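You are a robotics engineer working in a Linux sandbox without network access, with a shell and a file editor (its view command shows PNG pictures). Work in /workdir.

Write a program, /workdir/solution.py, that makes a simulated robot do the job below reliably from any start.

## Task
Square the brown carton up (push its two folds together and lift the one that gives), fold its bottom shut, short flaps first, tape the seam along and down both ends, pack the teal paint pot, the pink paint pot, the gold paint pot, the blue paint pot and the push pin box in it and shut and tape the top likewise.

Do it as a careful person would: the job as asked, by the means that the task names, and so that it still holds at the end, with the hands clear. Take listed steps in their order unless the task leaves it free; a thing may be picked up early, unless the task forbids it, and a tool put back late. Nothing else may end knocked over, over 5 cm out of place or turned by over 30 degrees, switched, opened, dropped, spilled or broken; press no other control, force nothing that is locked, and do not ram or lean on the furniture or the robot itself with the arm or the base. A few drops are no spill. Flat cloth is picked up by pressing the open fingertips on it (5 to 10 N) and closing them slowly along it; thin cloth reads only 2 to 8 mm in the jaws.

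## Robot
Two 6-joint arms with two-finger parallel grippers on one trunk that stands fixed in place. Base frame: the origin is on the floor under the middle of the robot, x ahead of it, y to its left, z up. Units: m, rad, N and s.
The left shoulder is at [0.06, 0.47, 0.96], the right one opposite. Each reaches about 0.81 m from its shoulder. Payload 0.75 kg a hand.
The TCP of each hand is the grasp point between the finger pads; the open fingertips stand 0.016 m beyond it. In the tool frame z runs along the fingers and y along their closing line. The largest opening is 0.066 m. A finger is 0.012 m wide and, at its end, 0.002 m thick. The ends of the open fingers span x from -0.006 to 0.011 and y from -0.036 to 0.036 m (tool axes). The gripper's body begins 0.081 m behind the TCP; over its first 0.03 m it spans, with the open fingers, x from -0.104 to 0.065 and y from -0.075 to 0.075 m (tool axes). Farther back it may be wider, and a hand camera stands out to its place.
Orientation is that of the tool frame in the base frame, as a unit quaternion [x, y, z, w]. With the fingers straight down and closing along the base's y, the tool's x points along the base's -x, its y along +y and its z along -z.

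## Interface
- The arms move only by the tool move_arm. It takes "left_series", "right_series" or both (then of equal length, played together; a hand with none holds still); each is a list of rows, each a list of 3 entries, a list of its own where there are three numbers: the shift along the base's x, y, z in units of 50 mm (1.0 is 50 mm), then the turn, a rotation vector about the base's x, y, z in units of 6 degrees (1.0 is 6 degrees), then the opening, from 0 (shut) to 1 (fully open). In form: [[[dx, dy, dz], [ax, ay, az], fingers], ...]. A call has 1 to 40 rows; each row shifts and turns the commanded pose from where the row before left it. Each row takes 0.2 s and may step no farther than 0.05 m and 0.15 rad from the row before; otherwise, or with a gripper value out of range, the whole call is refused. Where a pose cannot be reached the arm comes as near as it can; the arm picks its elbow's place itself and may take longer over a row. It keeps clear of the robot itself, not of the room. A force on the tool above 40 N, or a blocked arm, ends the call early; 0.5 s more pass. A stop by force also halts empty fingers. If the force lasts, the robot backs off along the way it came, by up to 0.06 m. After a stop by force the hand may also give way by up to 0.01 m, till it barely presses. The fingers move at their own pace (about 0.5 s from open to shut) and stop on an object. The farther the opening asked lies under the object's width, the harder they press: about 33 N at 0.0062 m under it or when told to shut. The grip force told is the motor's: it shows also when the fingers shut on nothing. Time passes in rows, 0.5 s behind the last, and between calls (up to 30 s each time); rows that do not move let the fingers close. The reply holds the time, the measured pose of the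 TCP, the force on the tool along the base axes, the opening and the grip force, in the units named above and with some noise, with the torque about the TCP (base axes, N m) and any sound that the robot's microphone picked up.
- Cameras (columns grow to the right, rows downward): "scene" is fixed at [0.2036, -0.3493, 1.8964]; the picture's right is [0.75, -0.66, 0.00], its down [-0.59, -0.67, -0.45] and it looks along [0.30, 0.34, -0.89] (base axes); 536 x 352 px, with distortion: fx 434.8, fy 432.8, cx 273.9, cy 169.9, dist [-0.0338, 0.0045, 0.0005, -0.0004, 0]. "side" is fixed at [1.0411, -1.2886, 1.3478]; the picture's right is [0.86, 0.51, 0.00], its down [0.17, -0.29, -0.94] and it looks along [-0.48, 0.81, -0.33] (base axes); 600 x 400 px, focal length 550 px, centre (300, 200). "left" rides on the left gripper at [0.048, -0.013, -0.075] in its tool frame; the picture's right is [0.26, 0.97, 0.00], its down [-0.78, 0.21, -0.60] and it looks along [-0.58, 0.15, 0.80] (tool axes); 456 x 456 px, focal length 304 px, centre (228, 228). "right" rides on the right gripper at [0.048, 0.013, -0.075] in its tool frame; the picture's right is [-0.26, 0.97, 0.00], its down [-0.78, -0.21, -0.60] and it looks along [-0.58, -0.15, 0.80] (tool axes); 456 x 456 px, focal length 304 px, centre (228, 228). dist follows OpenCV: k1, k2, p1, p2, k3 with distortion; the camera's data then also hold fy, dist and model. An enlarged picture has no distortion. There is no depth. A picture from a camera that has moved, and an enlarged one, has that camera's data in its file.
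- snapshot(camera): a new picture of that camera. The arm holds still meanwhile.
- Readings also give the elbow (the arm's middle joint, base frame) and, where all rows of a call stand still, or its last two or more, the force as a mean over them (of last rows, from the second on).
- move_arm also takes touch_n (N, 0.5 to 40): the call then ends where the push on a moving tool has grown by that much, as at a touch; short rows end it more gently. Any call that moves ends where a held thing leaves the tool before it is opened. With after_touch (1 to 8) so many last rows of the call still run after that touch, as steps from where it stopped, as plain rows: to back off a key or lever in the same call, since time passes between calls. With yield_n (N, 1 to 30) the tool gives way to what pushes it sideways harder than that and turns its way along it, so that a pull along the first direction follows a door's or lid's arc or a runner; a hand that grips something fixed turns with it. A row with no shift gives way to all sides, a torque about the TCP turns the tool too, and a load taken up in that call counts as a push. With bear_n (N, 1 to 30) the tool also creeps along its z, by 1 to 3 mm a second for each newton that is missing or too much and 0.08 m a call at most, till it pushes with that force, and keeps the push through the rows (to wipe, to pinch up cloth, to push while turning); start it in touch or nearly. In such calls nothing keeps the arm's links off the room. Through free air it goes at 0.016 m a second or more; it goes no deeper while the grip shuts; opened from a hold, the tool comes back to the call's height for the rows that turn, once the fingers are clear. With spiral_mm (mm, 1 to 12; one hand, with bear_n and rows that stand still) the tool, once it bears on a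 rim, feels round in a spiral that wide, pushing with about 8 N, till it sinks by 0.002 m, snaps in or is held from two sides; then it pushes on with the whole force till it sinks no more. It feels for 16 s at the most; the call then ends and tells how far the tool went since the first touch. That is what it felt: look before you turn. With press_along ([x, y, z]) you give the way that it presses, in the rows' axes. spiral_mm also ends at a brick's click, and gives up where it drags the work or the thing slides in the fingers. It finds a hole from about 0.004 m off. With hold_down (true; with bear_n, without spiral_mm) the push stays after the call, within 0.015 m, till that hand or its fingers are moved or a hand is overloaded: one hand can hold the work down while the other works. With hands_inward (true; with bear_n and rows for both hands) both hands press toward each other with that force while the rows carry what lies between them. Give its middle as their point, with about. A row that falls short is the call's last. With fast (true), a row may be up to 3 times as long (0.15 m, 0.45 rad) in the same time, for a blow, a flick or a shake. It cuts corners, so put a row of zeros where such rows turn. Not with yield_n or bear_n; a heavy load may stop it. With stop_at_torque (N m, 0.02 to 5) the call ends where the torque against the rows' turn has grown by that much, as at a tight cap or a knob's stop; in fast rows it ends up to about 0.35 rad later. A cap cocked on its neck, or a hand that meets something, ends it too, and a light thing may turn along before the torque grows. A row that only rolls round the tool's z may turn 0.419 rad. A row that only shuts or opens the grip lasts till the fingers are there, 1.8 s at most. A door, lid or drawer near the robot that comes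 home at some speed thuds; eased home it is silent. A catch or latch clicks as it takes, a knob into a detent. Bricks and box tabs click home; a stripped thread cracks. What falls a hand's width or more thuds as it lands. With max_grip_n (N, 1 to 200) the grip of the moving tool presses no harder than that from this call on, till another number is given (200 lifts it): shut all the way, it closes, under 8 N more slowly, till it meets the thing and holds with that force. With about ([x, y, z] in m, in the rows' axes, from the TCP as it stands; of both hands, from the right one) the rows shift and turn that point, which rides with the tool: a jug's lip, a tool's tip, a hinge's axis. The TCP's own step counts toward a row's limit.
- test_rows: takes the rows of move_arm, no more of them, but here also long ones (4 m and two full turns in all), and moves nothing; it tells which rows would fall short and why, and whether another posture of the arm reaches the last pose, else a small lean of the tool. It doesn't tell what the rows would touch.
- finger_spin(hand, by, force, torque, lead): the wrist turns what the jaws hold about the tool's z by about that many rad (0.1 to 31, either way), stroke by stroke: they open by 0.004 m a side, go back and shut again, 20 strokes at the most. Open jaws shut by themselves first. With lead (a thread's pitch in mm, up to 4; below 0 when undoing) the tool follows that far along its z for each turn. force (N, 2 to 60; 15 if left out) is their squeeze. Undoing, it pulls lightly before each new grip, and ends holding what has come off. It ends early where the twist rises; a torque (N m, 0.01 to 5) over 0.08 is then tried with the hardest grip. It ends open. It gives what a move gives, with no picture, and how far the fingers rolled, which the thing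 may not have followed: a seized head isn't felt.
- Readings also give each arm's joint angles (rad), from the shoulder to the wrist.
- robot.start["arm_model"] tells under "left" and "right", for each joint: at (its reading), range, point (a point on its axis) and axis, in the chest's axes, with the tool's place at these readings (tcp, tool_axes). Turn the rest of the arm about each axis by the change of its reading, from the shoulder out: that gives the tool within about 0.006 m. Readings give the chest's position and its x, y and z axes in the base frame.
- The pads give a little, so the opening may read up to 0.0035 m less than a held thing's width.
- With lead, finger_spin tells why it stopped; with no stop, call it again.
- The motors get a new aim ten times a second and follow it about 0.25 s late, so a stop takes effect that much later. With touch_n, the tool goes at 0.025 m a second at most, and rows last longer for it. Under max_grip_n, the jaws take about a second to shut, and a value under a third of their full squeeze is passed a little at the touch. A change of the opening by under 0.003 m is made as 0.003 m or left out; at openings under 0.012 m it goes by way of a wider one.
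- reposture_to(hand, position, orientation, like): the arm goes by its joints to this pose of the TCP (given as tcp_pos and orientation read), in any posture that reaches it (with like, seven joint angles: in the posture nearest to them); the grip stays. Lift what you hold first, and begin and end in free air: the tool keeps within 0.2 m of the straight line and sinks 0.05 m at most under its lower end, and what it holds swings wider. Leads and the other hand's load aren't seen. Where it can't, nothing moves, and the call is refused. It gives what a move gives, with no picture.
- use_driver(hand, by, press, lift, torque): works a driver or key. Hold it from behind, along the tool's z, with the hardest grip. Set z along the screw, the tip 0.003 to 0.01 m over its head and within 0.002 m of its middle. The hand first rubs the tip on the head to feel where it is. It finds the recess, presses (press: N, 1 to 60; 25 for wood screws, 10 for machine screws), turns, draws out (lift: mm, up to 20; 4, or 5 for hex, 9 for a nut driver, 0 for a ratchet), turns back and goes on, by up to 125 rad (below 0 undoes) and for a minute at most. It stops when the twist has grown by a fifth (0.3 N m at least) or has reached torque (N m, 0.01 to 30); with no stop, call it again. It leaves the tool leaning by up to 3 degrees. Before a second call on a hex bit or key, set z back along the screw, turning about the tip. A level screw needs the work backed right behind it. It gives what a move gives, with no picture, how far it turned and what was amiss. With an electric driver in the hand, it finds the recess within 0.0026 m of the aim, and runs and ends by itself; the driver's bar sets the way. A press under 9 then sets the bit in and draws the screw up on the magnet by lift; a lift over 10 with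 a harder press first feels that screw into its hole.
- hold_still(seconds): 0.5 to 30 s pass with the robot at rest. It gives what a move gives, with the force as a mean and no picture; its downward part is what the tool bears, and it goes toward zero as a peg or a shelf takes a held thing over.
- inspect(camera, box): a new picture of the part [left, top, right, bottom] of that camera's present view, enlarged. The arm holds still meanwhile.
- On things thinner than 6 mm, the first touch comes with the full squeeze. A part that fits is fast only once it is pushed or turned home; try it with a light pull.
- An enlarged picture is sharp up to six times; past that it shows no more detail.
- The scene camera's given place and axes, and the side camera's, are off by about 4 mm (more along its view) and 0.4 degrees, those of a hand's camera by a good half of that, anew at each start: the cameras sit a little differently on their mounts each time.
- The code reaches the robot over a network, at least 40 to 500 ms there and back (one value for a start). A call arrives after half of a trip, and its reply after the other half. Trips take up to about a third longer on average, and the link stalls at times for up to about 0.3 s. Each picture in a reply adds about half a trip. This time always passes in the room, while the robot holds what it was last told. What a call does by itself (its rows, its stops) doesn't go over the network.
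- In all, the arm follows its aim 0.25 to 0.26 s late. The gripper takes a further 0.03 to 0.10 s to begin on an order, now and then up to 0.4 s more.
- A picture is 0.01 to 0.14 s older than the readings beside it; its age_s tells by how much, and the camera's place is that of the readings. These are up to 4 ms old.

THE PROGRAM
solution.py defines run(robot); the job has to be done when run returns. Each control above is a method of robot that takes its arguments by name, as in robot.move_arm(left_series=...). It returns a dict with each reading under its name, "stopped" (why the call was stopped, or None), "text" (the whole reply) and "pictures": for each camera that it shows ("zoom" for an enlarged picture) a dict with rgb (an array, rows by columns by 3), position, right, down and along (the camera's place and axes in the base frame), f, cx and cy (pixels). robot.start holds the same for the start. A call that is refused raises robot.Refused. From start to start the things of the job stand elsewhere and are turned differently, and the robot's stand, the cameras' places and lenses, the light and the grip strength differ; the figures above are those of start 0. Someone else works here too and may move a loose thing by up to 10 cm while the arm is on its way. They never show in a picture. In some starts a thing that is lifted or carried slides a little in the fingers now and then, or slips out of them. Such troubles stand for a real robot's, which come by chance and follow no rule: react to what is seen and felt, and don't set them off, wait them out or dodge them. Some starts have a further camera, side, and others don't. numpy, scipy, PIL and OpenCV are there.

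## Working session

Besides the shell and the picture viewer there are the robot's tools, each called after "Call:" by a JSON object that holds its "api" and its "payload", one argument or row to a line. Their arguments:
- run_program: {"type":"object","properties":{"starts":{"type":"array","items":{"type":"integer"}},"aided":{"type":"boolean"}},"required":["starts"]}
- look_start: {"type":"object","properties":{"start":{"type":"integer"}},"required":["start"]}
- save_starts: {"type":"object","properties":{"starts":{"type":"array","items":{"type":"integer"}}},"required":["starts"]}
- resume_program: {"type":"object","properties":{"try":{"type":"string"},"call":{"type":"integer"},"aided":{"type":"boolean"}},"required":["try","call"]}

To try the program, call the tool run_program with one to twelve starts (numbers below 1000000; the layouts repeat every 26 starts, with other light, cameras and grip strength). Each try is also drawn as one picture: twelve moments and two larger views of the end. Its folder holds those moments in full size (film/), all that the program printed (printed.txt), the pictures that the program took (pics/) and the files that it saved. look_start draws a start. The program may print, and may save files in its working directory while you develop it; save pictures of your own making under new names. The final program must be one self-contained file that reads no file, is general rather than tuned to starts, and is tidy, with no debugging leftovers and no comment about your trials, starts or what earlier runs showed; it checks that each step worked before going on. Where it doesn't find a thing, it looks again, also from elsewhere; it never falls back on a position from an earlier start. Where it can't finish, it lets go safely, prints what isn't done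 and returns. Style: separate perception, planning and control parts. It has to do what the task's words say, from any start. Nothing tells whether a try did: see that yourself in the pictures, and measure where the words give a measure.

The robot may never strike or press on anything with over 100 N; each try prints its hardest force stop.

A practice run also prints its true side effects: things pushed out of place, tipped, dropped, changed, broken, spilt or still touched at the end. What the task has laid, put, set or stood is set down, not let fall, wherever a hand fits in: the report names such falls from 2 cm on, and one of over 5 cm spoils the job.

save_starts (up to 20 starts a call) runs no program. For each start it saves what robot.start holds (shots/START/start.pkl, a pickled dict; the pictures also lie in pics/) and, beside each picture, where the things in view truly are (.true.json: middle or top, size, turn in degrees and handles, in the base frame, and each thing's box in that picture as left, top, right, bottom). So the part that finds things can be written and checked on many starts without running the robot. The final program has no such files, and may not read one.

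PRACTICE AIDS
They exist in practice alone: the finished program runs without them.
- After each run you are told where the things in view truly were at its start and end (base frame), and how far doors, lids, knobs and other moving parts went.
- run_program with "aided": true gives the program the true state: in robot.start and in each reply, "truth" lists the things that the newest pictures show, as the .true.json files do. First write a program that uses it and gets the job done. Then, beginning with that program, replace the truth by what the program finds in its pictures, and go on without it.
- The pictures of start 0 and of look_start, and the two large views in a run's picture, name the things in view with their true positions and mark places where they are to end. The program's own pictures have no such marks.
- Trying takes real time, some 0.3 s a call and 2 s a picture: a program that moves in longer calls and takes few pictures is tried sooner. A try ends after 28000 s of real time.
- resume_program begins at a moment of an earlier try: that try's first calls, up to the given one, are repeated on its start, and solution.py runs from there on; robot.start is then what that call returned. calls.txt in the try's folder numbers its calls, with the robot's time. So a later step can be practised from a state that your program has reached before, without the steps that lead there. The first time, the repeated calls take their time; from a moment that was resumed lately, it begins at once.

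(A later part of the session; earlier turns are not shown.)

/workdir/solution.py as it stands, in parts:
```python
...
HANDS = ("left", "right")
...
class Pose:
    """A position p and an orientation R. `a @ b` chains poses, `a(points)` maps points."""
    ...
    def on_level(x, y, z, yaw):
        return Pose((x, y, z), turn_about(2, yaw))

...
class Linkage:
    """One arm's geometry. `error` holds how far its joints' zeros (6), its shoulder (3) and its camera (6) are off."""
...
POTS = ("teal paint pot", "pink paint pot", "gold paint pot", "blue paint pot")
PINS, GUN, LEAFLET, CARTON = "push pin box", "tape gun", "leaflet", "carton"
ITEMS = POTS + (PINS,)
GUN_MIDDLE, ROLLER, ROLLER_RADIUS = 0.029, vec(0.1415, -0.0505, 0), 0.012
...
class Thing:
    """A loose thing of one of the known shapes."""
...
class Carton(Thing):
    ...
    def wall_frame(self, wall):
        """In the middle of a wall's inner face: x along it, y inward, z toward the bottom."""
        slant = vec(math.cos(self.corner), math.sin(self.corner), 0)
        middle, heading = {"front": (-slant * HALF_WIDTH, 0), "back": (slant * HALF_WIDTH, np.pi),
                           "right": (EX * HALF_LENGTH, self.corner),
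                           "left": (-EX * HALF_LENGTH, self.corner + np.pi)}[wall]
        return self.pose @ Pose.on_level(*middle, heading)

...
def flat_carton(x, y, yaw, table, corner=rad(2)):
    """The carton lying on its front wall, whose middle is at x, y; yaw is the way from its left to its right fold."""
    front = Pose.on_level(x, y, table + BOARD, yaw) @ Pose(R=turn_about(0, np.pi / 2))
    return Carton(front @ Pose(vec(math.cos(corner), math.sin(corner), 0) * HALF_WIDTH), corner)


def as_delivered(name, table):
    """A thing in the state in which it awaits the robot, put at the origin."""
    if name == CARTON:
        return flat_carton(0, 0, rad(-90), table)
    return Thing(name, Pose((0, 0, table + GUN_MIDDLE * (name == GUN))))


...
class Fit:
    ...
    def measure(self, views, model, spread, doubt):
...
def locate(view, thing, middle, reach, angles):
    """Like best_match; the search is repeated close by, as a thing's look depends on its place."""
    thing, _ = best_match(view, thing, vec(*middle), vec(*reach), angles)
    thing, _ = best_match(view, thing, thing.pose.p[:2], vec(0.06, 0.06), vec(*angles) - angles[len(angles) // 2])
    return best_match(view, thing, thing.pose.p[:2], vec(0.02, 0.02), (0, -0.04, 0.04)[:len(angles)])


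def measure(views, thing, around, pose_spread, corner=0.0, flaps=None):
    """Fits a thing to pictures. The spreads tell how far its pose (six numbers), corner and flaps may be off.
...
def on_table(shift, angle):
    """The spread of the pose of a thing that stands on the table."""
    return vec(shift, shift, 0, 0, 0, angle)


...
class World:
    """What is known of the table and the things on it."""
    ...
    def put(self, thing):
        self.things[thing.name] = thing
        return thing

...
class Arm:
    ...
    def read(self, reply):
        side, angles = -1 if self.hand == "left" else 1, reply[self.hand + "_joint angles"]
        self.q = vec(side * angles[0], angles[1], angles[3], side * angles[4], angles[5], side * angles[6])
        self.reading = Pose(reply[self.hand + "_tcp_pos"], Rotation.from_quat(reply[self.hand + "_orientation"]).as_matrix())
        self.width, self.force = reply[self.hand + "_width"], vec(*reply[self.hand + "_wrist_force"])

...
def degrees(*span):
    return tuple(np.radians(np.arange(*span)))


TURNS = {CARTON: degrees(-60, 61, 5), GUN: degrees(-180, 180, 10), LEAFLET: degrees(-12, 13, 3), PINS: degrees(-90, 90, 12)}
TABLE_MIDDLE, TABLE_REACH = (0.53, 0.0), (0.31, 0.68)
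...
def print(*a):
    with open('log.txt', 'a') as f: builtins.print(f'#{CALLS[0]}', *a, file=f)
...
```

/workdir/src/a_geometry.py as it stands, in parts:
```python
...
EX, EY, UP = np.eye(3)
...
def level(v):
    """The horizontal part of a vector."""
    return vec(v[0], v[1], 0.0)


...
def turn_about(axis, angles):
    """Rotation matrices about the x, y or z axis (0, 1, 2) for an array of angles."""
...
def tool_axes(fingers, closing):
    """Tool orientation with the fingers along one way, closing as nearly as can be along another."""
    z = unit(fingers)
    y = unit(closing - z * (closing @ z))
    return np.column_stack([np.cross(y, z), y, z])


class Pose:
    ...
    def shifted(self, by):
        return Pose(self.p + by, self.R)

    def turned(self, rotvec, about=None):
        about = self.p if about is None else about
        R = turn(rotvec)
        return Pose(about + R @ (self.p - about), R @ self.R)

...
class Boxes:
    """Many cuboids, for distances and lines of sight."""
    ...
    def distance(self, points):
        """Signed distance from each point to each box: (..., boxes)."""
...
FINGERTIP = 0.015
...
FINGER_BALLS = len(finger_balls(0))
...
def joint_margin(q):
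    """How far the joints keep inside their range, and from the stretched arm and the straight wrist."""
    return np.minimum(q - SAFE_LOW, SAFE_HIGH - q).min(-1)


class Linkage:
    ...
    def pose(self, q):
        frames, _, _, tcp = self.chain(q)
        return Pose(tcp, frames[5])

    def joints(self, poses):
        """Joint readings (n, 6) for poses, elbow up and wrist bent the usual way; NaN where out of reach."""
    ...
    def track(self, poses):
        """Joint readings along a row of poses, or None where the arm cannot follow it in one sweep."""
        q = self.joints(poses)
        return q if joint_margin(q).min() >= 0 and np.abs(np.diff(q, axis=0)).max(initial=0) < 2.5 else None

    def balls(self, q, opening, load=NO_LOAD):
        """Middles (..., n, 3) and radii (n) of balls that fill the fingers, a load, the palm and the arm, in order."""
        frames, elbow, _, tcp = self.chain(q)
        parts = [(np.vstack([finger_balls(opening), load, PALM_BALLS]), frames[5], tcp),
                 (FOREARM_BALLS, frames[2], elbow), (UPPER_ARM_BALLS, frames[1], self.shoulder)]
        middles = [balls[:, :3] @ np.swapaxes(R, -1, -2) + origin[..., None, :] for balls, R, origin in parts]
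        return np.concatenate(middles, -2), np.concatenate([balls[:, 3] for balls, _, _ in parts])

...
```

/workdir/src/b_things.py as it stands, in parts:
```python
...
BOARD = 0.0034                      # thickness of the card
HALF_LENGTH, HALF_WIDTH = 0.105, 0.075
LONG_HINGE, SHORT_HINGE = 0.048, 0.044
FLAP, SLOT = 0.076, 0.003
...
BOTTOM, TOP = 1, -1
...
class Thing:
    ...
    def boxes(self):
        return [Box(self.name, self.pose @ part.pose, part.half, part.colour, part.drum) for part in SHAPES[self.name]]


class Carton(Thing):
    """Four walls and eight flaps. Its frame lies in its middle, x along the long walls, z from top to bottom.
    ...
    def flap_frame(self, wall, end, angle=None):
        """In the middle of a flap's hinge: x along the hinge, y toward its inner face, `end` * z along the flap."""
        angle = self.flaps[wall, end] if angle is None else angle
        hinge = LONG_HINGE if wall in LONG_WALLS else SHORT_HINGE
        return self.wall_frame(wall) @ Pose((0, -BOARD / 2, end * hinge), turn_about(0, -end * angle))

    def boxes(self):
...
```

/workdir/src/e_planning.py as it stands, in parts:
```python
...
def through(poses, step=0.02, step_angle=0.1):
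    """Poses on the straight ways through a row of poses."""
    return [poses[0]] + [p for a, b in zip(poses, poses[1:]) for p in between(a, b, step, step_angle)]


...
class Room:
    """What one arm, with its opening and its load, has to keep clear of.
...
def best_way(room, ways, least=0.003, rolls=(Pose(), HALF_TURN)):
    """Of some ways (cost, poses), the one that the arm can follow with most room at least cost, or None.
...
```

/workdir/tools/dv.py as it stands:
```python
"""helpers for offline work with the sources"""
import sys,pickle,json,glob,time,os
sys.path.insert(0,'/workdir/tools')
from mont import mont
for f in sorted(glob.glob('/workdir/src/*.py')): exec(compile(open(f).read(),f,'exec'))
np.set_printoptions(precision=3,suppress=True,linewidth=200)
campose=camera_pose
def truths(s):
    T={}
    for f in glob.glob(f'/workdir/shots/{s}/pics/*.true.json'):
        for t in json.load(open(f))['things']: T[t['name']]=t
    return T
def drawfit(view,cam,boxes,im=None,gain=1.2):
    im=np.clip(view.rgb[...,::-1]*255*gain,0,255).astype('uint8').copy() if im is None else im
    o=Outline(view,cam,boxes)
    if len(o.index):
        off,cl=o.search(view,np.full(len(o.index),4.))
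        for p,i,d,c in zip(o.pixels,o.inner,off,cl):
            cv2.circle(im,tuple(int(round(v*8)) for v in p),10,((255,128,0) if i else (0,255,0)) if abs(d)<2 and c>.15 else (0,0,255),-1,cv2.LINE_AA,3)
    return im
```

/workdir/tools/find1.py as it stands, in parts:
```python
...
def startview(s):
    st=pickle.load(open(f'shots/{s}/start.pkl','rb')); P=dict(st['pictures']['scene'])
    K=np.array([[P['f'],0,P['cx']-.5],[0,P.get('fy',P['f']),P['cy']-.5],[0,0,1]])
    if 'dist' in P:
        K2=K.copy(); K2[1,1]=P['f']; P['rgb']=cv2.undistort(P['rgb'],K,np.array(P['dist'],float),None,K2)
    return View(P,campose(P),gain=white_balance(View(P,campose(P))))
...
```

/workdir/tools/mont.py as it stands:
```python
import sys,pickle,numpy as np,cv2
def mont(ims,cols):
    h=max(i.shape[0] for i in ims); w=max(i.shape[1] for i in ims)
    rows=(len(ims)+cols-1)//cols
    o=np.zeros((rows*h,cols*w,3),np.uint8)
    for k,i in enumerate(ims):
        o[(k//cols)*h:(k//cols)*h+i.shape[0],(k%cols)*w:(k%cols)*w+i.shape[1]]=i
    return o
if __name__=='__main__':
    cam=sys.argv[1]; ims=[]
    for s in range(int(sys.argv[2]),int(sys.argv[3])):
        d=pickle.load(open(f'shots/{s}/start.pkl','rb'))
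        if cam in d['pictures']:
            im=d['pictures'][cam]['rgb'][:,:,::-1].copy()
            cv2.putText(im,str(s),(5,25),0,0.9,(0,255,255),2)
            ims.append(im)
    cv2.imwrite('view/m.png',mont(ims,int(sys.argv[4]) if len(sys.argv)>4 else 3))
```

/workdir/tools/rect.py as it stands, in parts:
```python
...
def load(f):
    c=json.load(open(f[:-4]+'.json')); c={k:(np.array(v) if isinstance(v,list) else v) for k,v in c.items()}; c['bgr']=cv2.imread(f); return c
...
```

Call:
{"api": "resume_program", "payload": {
  "try": "070_start20",
  "call": 33,
  "aided": true
}}

```text
start 20: the program ran to its end; ended at 147 s after 12 calls; force stops 0; side effects: none; picture: runs/071_start20/film.png
truly, at the start (base frame, m): brown carton middle [0.43, 0.025, 0.742], turned -90.0 degrees; teal paint pot middle [0.59, 0.215, 0.76], turned -79.0 degrees; brown carton inside top [0.388, 0.025, 0.818], turned -90.0 degrees; pink paint pot middle [0.57, 0.3, 0.76], turned -76.0 degrees; gold paint pot middle [0.605, -0.285, 0.76], turned -99.0 degrees; blue paint pot middle [0.62, -0.37, 0.76], turned -103.0 degrees; push pin box middle [0.45, 0.28, 0.757], turned -87.0 degrees; brown carton back bottom flap middle [0.344, -0.125, 0.751], turned to 0.0 degrees (shut 90.0, open 0.0); brown carton back wall middle [0.43, -0.125, 0.751], turned to 178.0 degrees (shut 90.0, open 0.0); brown carton front bottom flap middle [0.344, 0.025, 0.742], turned to 0.0 degrees (shut 90.0, open 0.0); brown carton left bottom flap middle [0.348, 0.055, 0.748], turned to 0.0 degrees (shut 90.0, open 0.0); brown carton back top flap middle [0.516, -0.125, 0.751], turned to 0.0 degrees (shut 90.0, open 0.0); brown carton left wall middle [0.43, 0.055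, 0.748], turned to 2.0 degrees (shut 90.0, open 0.0); brown carton front top flap middle [0.516, 0.025, 0.742], turned to 0.0 degrees (shut 90.0, open 0.0); brown carton left top flap middle [0.512, 0.055, 0.748], turned to 0.0 degrees (shut 90.0, open 0.0); red tape gun middle [0.442, -0.421, 0.769], turned 10.0 degrees
truly, at the end (base frame, m): brown carton middle [0.431, 0.024, 0.742], turned -90.0 degrees; teal paint pot middle [0.59, 0.215, 0.76], turned -79.0 degrees; brown carton inside top [0.389, 0.024, 0.818], turned -90.0 degrees; pink paint pot middle [0.57, 0.3, 0.76], turned -76.0 degrees; gold paint pot middle [0.605, -0.285, 0.76], turned -99.0 degrees; blue paint pot middle [0.62, -0.37, 0.76], turned -103.0 degrees; push pin box middle [0.45, 0.28, 0.757], turned -87.0 degrees; brown carton left bottom flap middle [0.349, 0.055, 0.748], turned to 0.4 degrees (shut 90.0, open 0.0); brown carton left wall middle [0.431, 0.054, 0.748], turned to 2.0 degrees (shut 90.0, open 0.0); brown carton front bottom flap middle [0.345, 0.025, 0.742], turned to 0.0 degrees (shut 90.0, open 0.0); brown carton left top flap middle [0.514, 0.054, 0.748], turned to 0.0 degrees (shut 90.0, open 0.0); brown carton front top flap middle [0.517, 0.024, 0.742], turned to -0.0 degrees (shut 90.0, open 0.0); brown carton back bottom flap middle [0.344, -0.125, 0.751], turned to 0.0 degrees (shut 90.0, open 0.0); brown carton back wall middle [0.43, -0.126, 0.751], turned to 178.0 degrees (shut 90.0, open 0.0); brown carton back top flap middle [0.516, -0.126, 0.751], turned to 0.0 degrees (shut 90.0, open 0.0); red tape gun middle [0.442, -0.421, 0.769], turned 10.0 degrees
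truly, parts that move: brown carton back bottom flap turns from 90 (shut) to 0 (open) degrees: 0 at the start, 0 to 0 on the way, 0 at the end; brown carton back wall turns from 90 (shut) to 0 (open) degrees: 178 at the start, 178 to 178 on the way, 178 at the end; brown carton front bottom flap turns from 90 (shut) to 0 (open) degrees: 0 at the start, 0 to 0.1 on the way, 0 at the end; brown carton left bottom flap turns from 90 (shut) to 0 (open) degrees: 0 at the start, 0 to 0.4 on the way, 0.4 at the end; brown carton back top flap turns from 90 (shut) to 0 (open) degrees: 0 at the start, 0 to 0 on the way, 0 at the end; brown carton left wall turns from 90 (shut) to 0 (open) degrees: 2 at the start, 2 to 2 on the way, 2 at the end; brown carton front top flap turns from 90 (shut) to 0 (open) degrees: 0 at the start, 0 to 0 on the way, -0 at the end; brown carton left top flap turns from 90 (shut) to 0 (open) degrees: 0 at the start, 0 to 0 on the way, 0 at the end
```

```bash
cd /workdir; cat > tools/l.sh <<'E'
#!/bin/bash
# l.sh [run] : log of a run (default: newest)
d=$(ls -d /workdir/runs/${1:-}* | tail -1); echo $d; cut -c1-${2:-230} $d/log.txt
E
chmod +x tools/l.sh; tools/l.sh
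```

```text
/workdir/runs/071_start20
#34       l p 359 100 824 | off -1.5 -0.1 -0.6 | 0.2 -0.1 -0.0 | push [0. 0. 0.] F [-5.  8.  1.] w 0.0
#35       l p 360 100 765 | off -0.0 -0.5 0.9 | 0.1 -0.2 0.1 | push [0. 0. 0.] F [-0.  2.  6.] w 0.0
#36       l p 360 99 765 | off 0.1 -0.6 0.9 | 0.1 -0.2 0.1 | push [ 0.  0. -5.] F [-3.  3. 13.] w 0.0
#37       l p 360 99 765 | off -0.4 -0.5 0.4 | 0.0 -0.1 0.1 | push [  0.   0. -12.] F [-1.  1. 20.] w 0.0
#38       l p 360 99 765 | off -0.3 -0.7 0.9 | 0.1 -0.1 0.1 | push [  0.   0. -18.] F [-0.  2. 28.] w 0.0
#39       l p 360 99 766 | off 0.1 -1.4 1.4 | -0.0 -0.1 0.1 | push [  4.   0. -18.] F [-8.  5. 22.] w 0.0
#40       l p 360 99 765 | off 0.2 -0.5 0.9 | 0.0 0.0 0.2 | push [ -4.   0. -18.] F [ 8. -3. 29.] w 0.0
#41       l p 360 100 765 | off 0.3 -0.2 0.9 | 0.1 -0.1 0.3 | push [  0.   4. -18.] F [ 1. -6. 27.] w 0.0
#42       l p 360 99 765 | off -0.3 -0.9 0.9 | 0.1 -0.0 0.2 | push [  0.  -4. -18.] F [ 1.  2. 16.] w 0.0
#43       l p 360 99 766 | off 0.1 -0.9 1.4 | -0.1 0.1 0.3 | push [  0.   0. -10.] F [-1. -0.  8.] w 0.0
#44       l p 361 99 766 | off 1.1 -0.8 1.4 | -0.1 -0.2 0.3 | push [0. 0. 0.] F [ 1. -2. -2.] w 0.0
#45       l p 361 101 823 | off 0.6 0.6 -2.0 | 0.2 0.0 0.2 | push [0. 0. 0.] F [-1. -0. -4.] w 0.0
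#45 Traceback (most recent call last):
  File "solution.py", line 1212, in run
    try: trial(job)
         ~~~~~^^^^^
  File "solution.py", line 1222, in trial
    job.travel(arm,way[0],0); rig.settle(arm); rig.follow({arm:way[1:]},.008)
                   ~~~^^^
TypeError: 'NoneType' object is not subscriptable

#45 end, cpu 0.1 TRUE bB=0.0 bT=0.0 bW=178.0 fB=0.0 fT=-0.0 lB=0.4 lT=0.0 lW=2.0 [0.389, 0.024, 0.818] -90.0
```

```bash
cd /workdir; cat > tools/mkworlds.py <<'E'
exec(open('/workdir/tools/find1.py').read().split("if __name__")[0])
W={}
for s in list(range(14))+[20]:
    v=startview(s); T=truths(s); D={}
    TN={GUN:'red tape gun',LEAFLET:'carton leaflet',CARTON:'brown carton'}
    for n in (CARTON,GUN,LEAFLET)+ITEMS:
        t=T.get(TN.get(n,n))
        th,m=locate(v,as_delivered(n,.74),*(((.68,0),(.14,.3)) if n==LEAFLET else (TABLE_MIDDLE,TABLE_REACH)),TURNS.get(n,(0,)))
        th,f=measure([v],th,[],on_table(.008,.06*(n not in POTS)))
        p=th.wall_frame('front') if n==CARTON else th.pose
        D[n]=(*t['centre'][:2],rad(t['yaw'])) if t and n!=LEAFLET else (*p.p[:2],p.yaw)
    W[s]=D; print(s,{k[:4]:(round(a,2),round(b,2),round(math.degrees(c))) for k,(a,b,c) in D.items() if k in (CARTON,GUN,LEAFLET)})
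pickle.dump(W,open('view/worlds.pkl','wb'))
E
python3 tools/mkworlds.py
cat >> tools/dv.py <<'E'
def layout(s):
    D=pickle.load(open('/workdir/view/worlds.pkl','rb'))[s]; w=World()
    for n,(x,y,a) in D.items():
        w.put(flat_carton(x,y,a,.74) if n==CARTON else Thing(n,Pose.on_level(x,y,.74+GUN_MIDDLE*(n==GUN),a)))
    return w
LAYOUTS=list(range(14))+[20]
LK={h:Linkage(h) for h in HANDS}
E
cat runs/020_start20/solution.py | tail -45 | head -50; cat runs/026_start20/solution.py | tail -22
```

```text
0 {'cart': (np.float64(0.41), np.float64(0.01), -87), 'tape': (0.43, -0.41, 11), 'leaf': (np.float64(0.69), np.float64(0.08), 1)}
1 {'cart': (0.45, 0.08, -84), 'tape': (np.float64(0.57), np.float64(-0.42), 2), 'leaf': (np.float64(0.71), np.float64(0.03), -2)}
2 {'cart': (0.45, 0.1, -80), 'tape': (np.float64(0.56), np.float64(-0.42), 3), 'leaf': (np.float64(0.73), np.float64(-0.1), 0)}
3 {'cart': (np.float64(0.45), np.float64(0.12), -117), 'tape': (np.float64(0.52), np.float64(-0.43), -3), 'leaf': (np.float64(0.68), np.float64(0.01), 0)}
4 {'cart': (0.46, 0.09, -93), 'tape': (np.float64(0.51), np.float64(-0.47), 2), 'leaf': (np.float64(0.68), np.float64(-0.02), 2)}
5 {'cart': (0.47, 0.01, -105), 'tape': (0.55, -0.43, 3), 'leaf': (np.float64(0.68), np.float64(0.07), 3)}
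6 {'cart': (0.48, -0.01, -92), 'tape': (0.5, -0.4, 0), 'leaf': (np.float64(0.71), np.float64(0.05), 0)}
7 {'cart': (0.36, 0.06, -65), 'tape': (np.float64(0.44), np.float64(-0.52), 0), 'leaf': (np.float64(0.64), np.float64(-0.18), 0)}
8 {'cart': (0.33, 0.06, -77), 'tape': (0.38, -0.38, 8), 'leaf': (np.float64(0.62), np.float64(0.1), -2)}
9 {'cart': (0.42, -0.01, -77), 'tape': (np.float64(0.47), np.float64(-0.45), 2), 'leaf': (np.float64(0.66), np.float64(-0.02), -3)}
10 {'cart': (np.float64(0.41), np.float64(0.0), -98), 'tape': (np.float64(0.46), np.float64(-0.47), 1), 'leaf': (np.float64(0.68), np.float64(-0.07), 6)}
11 {'cart': (0.47, 0.1, -114), 'tape': (np.float64(0.48), np.float64(-0.43), 7), 'leaf': (np.float64(0.72), np.float64(-0.01), 6)}
12 {'cart': (0.43, 0.01, -86), 'tape': (0.44, -0.4, 7), 'leaf': (np.float64(0.67), np.float64(0.05), 6)}
13 {'cart': (0.39, 0.04, -73), 'tape': (np.float64(0.38), np.float64(-0.49), 7), 'leaf': (np.float64(0.64), np.float64(-0.17), 2)}
20 {'cart': (0.43, 0.03, -90), 'tape': (0.44, -0.42, 10), 'leaf': (np.float64(0.7), np.float64(-0.05), 0)}
    b.go('right',(p-e-[0,0,.004],R,1),v=.012)
    b.go('right',(None,None,0))
    b.go('right',(p+[0,0,.2],R,0),v=.02)
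    return p,R
from scipy.optimize import least_squares
def guntrue(b,G0=None):
    t=b.T['red tape gun']; c=A(t['centre']); hd=A(t['handles'][0])-c
    if G0 is None: G0=b.R['right']@G2T
    def res(v):
        G=rv(v)@G0
        return np.r_[(G@[-.0931,-.0176,0]-hd)/.0006,(deg(math.acos(np.clip(G[2,2],-1,1)))-t['tilt'])/.4,wrap(math.atan2(G[1,0],G[0,0])-rad(t['yaw']))*math.hypot(G[0,0],G[1,0])/.006,v*.5]
    G=rv(least_squares(res,np.zeros(3)).x)@G0
    return c,G
def inhand(b,say=True):
    c,G=guntrue(b); p,R=b.p['right'],b.R['right']
    b.hold=(G.T@(p-c),G.T@R)
    if say: print('   inhand',(b.hold[0]*1e3).round(1),np.degrees(logR(b.hold[1]@G2T)).round(1),'roller',((c+G@ROLLER)*1e3).round(1),'axis',G[:,2].round(3),'gx',G[:,0].round(2))
    return c+G@ROLLER,G
def gunG(m,phi):
    m=unit(m); dn=A([0,0,-1.]); gx=dn*np.cos(rad(phi))+m*np.sin(rad(phi)); gy=-m*np.cos(rad(phi))+dn*np.sin(rad(phi))
    return np.c_[gx,gy,np.cross(gx,gy)]
def gp(b,roller,m,phi):
    G=gunG(m,phi)
    return A(roller)+G@(b.hold[0]-ROLLER),G@b.hold[1]
def run(robot):
    b=Bot(robot,('018',22,20))
    b.snap('scene')
    o=A([.431,.026,.74]); X=Rz(rad(-91))[:,0]; Y=Rz(rad(-91))[:,1]; Z=A([0,0,1.])
    def C(x,y,z): return o+x*X+y*Y+z*Z
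    def tl(a,D): return -Z*np.cos(rad(a))+D*np.sin(rad(a))
    RR=tool(tl(-40,X),y=-Y); RL=tool(tl(20,X),y=Y)
    def arc(a,r=.143): return (tip(C(.105+r*np.cos(rad(a)),0,.0035+r*np.sin(rad(a))),RR),RR)
    pl=b.p['left'].copy()
    b.go2([(pl+X*.008,RL)],[arc(20,.135),arc(30,.135),arc(40,.135)],v=.008); b.angles()
    b.go('right',arc(50,.135),v=.008); b.angles()
    b.zoom('side',C(.07,0,.05),.22)
    RL=tool(tl(48,X),y=Y)
    b.go('left',(tip(C(-.115,0,.01),RL),RL),v=.008); b.angles()
    b.go('right',arc(60,.135),arc(70,.13),v=.008); b.angles()
    b.go('right',arc(80,.13),v=.008); b.angles()
    b.go('right',arc(90,.13),v=.008); b.angles()
    b.zoom('side',C(.07,0,.05),.22)
    for a in (85,80,70,60,45):
        b.go('right',arc(a,.13),v=.008); b.angles()
    b.r.hold_still(seconds=5); b.zoom('side',C(.07,0,.05),.22); b.angles()
    o=A([.442,.039,.74]); X=Rz(rad(-91))[:,0]; Y=Rz(rad(-91))[:,1]; Z=A([0,0,1.])
    def C(x,y,z): return o+x*X+y*Y+z*Z
    b.go('left',(b.p['left']+Z*.2-X*.08,),quiet=True)
    g=rad(15); h=.09
    R0=tool(Y*np.cos(g)-X*np.sin(g),y=Z)
    def Rt(phi): return rv(-X*rad(phi))@R0
    def pose(phi):
        f=rad(phi); piv=C(.08,.124-.215*(1-np.cos(f))**.8,0); hh=h+.025*np.sin(f)
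        return (piv+rv(-X*f)@(-.221*Y+hh*Z),Rt(max(phi,20)))
    report('right',[pose(a) for a in range(0,91,10)]); R0=R0@bestflip('right',[pose(a) for a in range(0,91,10)])
    p0=C(.08,-.097,h)
    R=Rt(20)
    b.go('right',(b.p['right']+Z*.12,None,1),quiet=True)
    b.goq('right',p0-R[:,2]*.05+Z*.12,R,branch=1)
    b.go('right',(p0-Y*.05+X*.012+Z*.012,R),(p0+Z*.004,R),v=.01); b.angles()
    b.zoom('side',C(.07,-.05,.05),.22)
    b.go('right',(None,None,0)); b.angles()
    for a in (15,30,45,60,75,90):
        b.go('right',pose(a-7),pose(a),v=.015); b.angles()
        if a%30==0: b.zoom('side',C(.07,0,.1),.25)
    b.go('right',(None,None,1)); b.angles()
    b.zoom('side',C(.07,0,.1),.25); b.truth('carton','wall')
```

```bash
cd /workdir; cat > src/f_steps.py <<'E'


# ======================================================================================
# Planning: the hands' ways for each step
# ======================================================================================

def fingertips(point, axes):
    """The tool's pose with the middle of its fingertips at a point."""
    return Pose(point - axes[:, 2] * FINGERTIP, axes)


def leaning(toward, angle):
    """The way down, leant toward a level direction."""
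    return -UP * math.cos(angle) + toward * math.sin(angle)


def backed(pose, by):
    return pose.shifted(-pose.R[:, 2] * by)


SQUARING = np.radians([2, 8, 16, 28, 42, 58, 74, 90])
FOLD_OPENING = 0.046


def fold_ways(carton, hand):
    """Ways for a hand at its fold of the flat carton: above it, beside it, then against it at each angle of SQUARING."""
    front = carton.wall_frame("front")
    across, along, foot = front.R[:, 0], front.R[:, 2], front.p - UP * BOARD
    inward = across if hand == "left" else -across
    for slant, aside in itertools.product((20, 12) if hand == "left" else (40, 30, 20), (0, -0.012, 0.012)):
        poses = []
        for corner in SQUARING:
            if hand == "left":
                tilt = max(rad(slant), corner - rad(38))
                fold = foot - across * (HALF_LENGTH + BOARD * math.sin(corner))
            else:
                tilt = rad(slant)
                fold = foot + across * (HALF_LENGTH + 0.151 * math.cos(corner) + BOARD * math.sin(corner))
                fold = fold + UP * max(0.151 * math.sin(corner) - 0.007, 0.001)
            tip = fold + along * aside - inward * 0.006 * math.cos(tilt) + UP * 0.006 * math.sin(tilt)
            poses.append(fingertips(tip, tool_axes(leaning(inward, tilt), along)))
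        beside = poses[0].shifted(-inward * 0.008)
        cost = abs(aside) * 15 + abs(slant - (20 if hand == "left" else 40)) / 50
        yield cost, [beside.shifted(UP * 0.07), beside] + poses


def raising_ways(carton, stand):
    """Ways to pinch the lying carton's upper bottom flap and to hang the carton over `stand`, bottom up."""
    flap = carton.flap_frame("back", BOTTOM, 0)
    hung = stand.flap_frame("back", BOTTOM, 0)
    for pitch, yaw in itertools.product((20, 30, 40, 50), (15, 0, 30, 45)):
        grip = Pose((0.045, 0, 0.054), turn_about(1, -rad(yaw)) @ tool_axes(-UP, EY))
        pinch = (flap @ grip).turned(flap.R[:, 0] * rad(pitch))
        end = hung @ grip
        lifted = pinch.shifted(UP * 0.14 + level(end.p - pinch.p) * 0.3)
        yield pitch / 60 + abs(yaw - 15) / 150, [backed(pinch, 0.055), pinch, lifted, end.shifted(UP * 0.045), end]
E
cat >> src/b_things.py <<'E'


def standing_carton(x, y, yaw, table, corner=np.pi / 2):
    """The carton standing bottom up on its open top flaps."""
    return Carton(Pose.on_level(x, y, table + LONG_HINGE + FLAP, yaw), corner)
E
cat > tools/p1.py <<'E'
exec(open('/workdir/tools/dv.py').read())
def gaps(L,way,op,boxes):
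    q=L.track(through(way,.02,.15)); m,r=L.balls(q,op); d=(Boxes(boxes).distance(m)-r[:,None]).min((0,1)); out={}
    for b,x in zip(boxes,d): out[b.name]=min(out.get(b.name,1),x)
    return out,joint_margin(q).min()
for s in LAYOUTS:
    w=layout(s); C=w[CARTON]; line=f'{s:2d} '
    for h in HANDS:
        ways=list(fold_ways(C,h)); way=best_way(Room(LK[h],.046,w.boxes(CARTON,*ITEMS),touching=['table']),ways)
        if way is None: line+=f'{h} NONE | '; continue
        g,m=gaps(LK[h],way,.046,w.boxes(CARTON))
        line+=f'{h} tilt {math.degrees(math.acos(-way[2].R[2,2])):.0f} m {m:.2f} '+' '.join(f'{k[:4]} {v*1e3:.0f}' for k,v in g.items() if v<.02 and k!='table')+' | '
        if s==20:
            f=C.wall_frame('front')
            for th,p in zip(SQUARING,way[2:]):
                c=flat_carton(*f.p[:2],f.yaw,.74,th); m,r=LK[h].balls(LK[h].joints([p])[0],.046); d=(Boxes(c.boxes()).distance(m)-r[:,None]).min(1)
                print(h,round(math.degrees(th)),(d[:FINGER_BALLS].min()*1e3).round(1),(d[FINGER_BALLS:].min()*1e3).round(1))
    f=C.wall_frame('front'); C=flat_carton(*f.p[:2],f.yaw,.74,rad(34))
    way=best_way(Room(LK['right'],.04,w.boxes(CARTON,*ITEMS)),raising_ways(C,standing_carton(.41,-.02,rad(-90),.74,rad(47))))
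    if way is None: line+='raise NONE'
    else:
        g,m=gaps(LK['right'],way,.04,w.boxes(CARTON)); line+=f'raise z {way[1].R[:,2]} m {m:.2f} '+' '.join(f'{k[:4]} {v*1e3:.0f}' for k,v in g.items() if v<.02)
    print(line)
E
python3 tools/p1.py
```

```text
 0 left tilt 20 m 0.28 teal 18 | right tilt 20 m 0.38 tape 11 | raise z [ 0.639  0.531 -0.557] m 0.03 deck 7
 1 left tilt 20 m 0.31  | right tilt 40 m 0.39  | raise NONE
 2 left tilt 20 m 0.26 push 14 | right tilt 40 m 0.30  | raise z [ 0.325  0.775 -0.542] m 0.01 
 3 left tilt 20 m 0.12 teal 14 push 18 | right tilt 20 m 0.01  | raise z [ 0.724  0.189 -0.663] m 0.27 deck 14
 4 left tilt 20 m 0.36 push -21 | right tilt 40 m 0.42  | raise z [ 0.689  0.465 -0.557] m 0.19 
 5 left tilt 20 m 0.14 teal -20 | right tilt 40 m 0.33  | raise z [ 0.77   0.311 -0.557] m 0.31 
 6 left tilt 20 m 0.27  | right tilt 20 m 0.42 tape 18 | raise z [ 0.767  0.474 -0.433] m 0.06 
 7 left NONE | right tilt 40 m 0.28  | raise z [ 0.256  0.9   -0.354] m 0.23 
 8 left tilt 20 m 0.00 push -19 | right tilt 20 m 0.40  | raise NONE
 9 left tilt 20 m 0.13 push -21 | right tilt 20 m 0.46 gold -15 | raise z [ 0.369  0.811 -0.455] m 0.14 
10 left tilt 20 m 0.36 teal 12 push 9 | right tilt 40 m 0.38  | raise z [ 0.621  0.418 -0.663] m 0.18 deck 5
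11 left tilt 20 m 0.08 teal 13 push -19 | right tilt 40 m 0.02  | raise z [ 0.712  0.23  -0.663] m 0.34 
12 left tilt 20 m 0.28 teal 14 push -2 | right tilt 20 m 0.43 tape 11 | raise NONE
13 left tilt 20 m 0.03 push 5 | right tilt 40 m 0.36 gold -0 | raise z [ 0.311  0.835 -0.455] m 0.14 
left 2 1.9 90.5
left 8 1.9 90.6
left 16 1.9 90.4
left 28 1.9 86.7
left 42 1.8 61.5
left 58 1.9 24.6
left 74 2.9 25.9
left 90 2.2 25.2
right 2 3.2 88.9
right 8 3.1 86.7
right 16 3.0 87.0
right 28 3.0 87.4
right 42 2.8 87.8
right 58 2.7 88.1
right 74 2.6 88.3
right 90 2.1 88.3
20 left tilt 20 m 0.36 push -13 | right tilt 30 m 0.37 tape 20 | raise z [ 0.663  0.5   -0.557] m 0.08 deck 14
```

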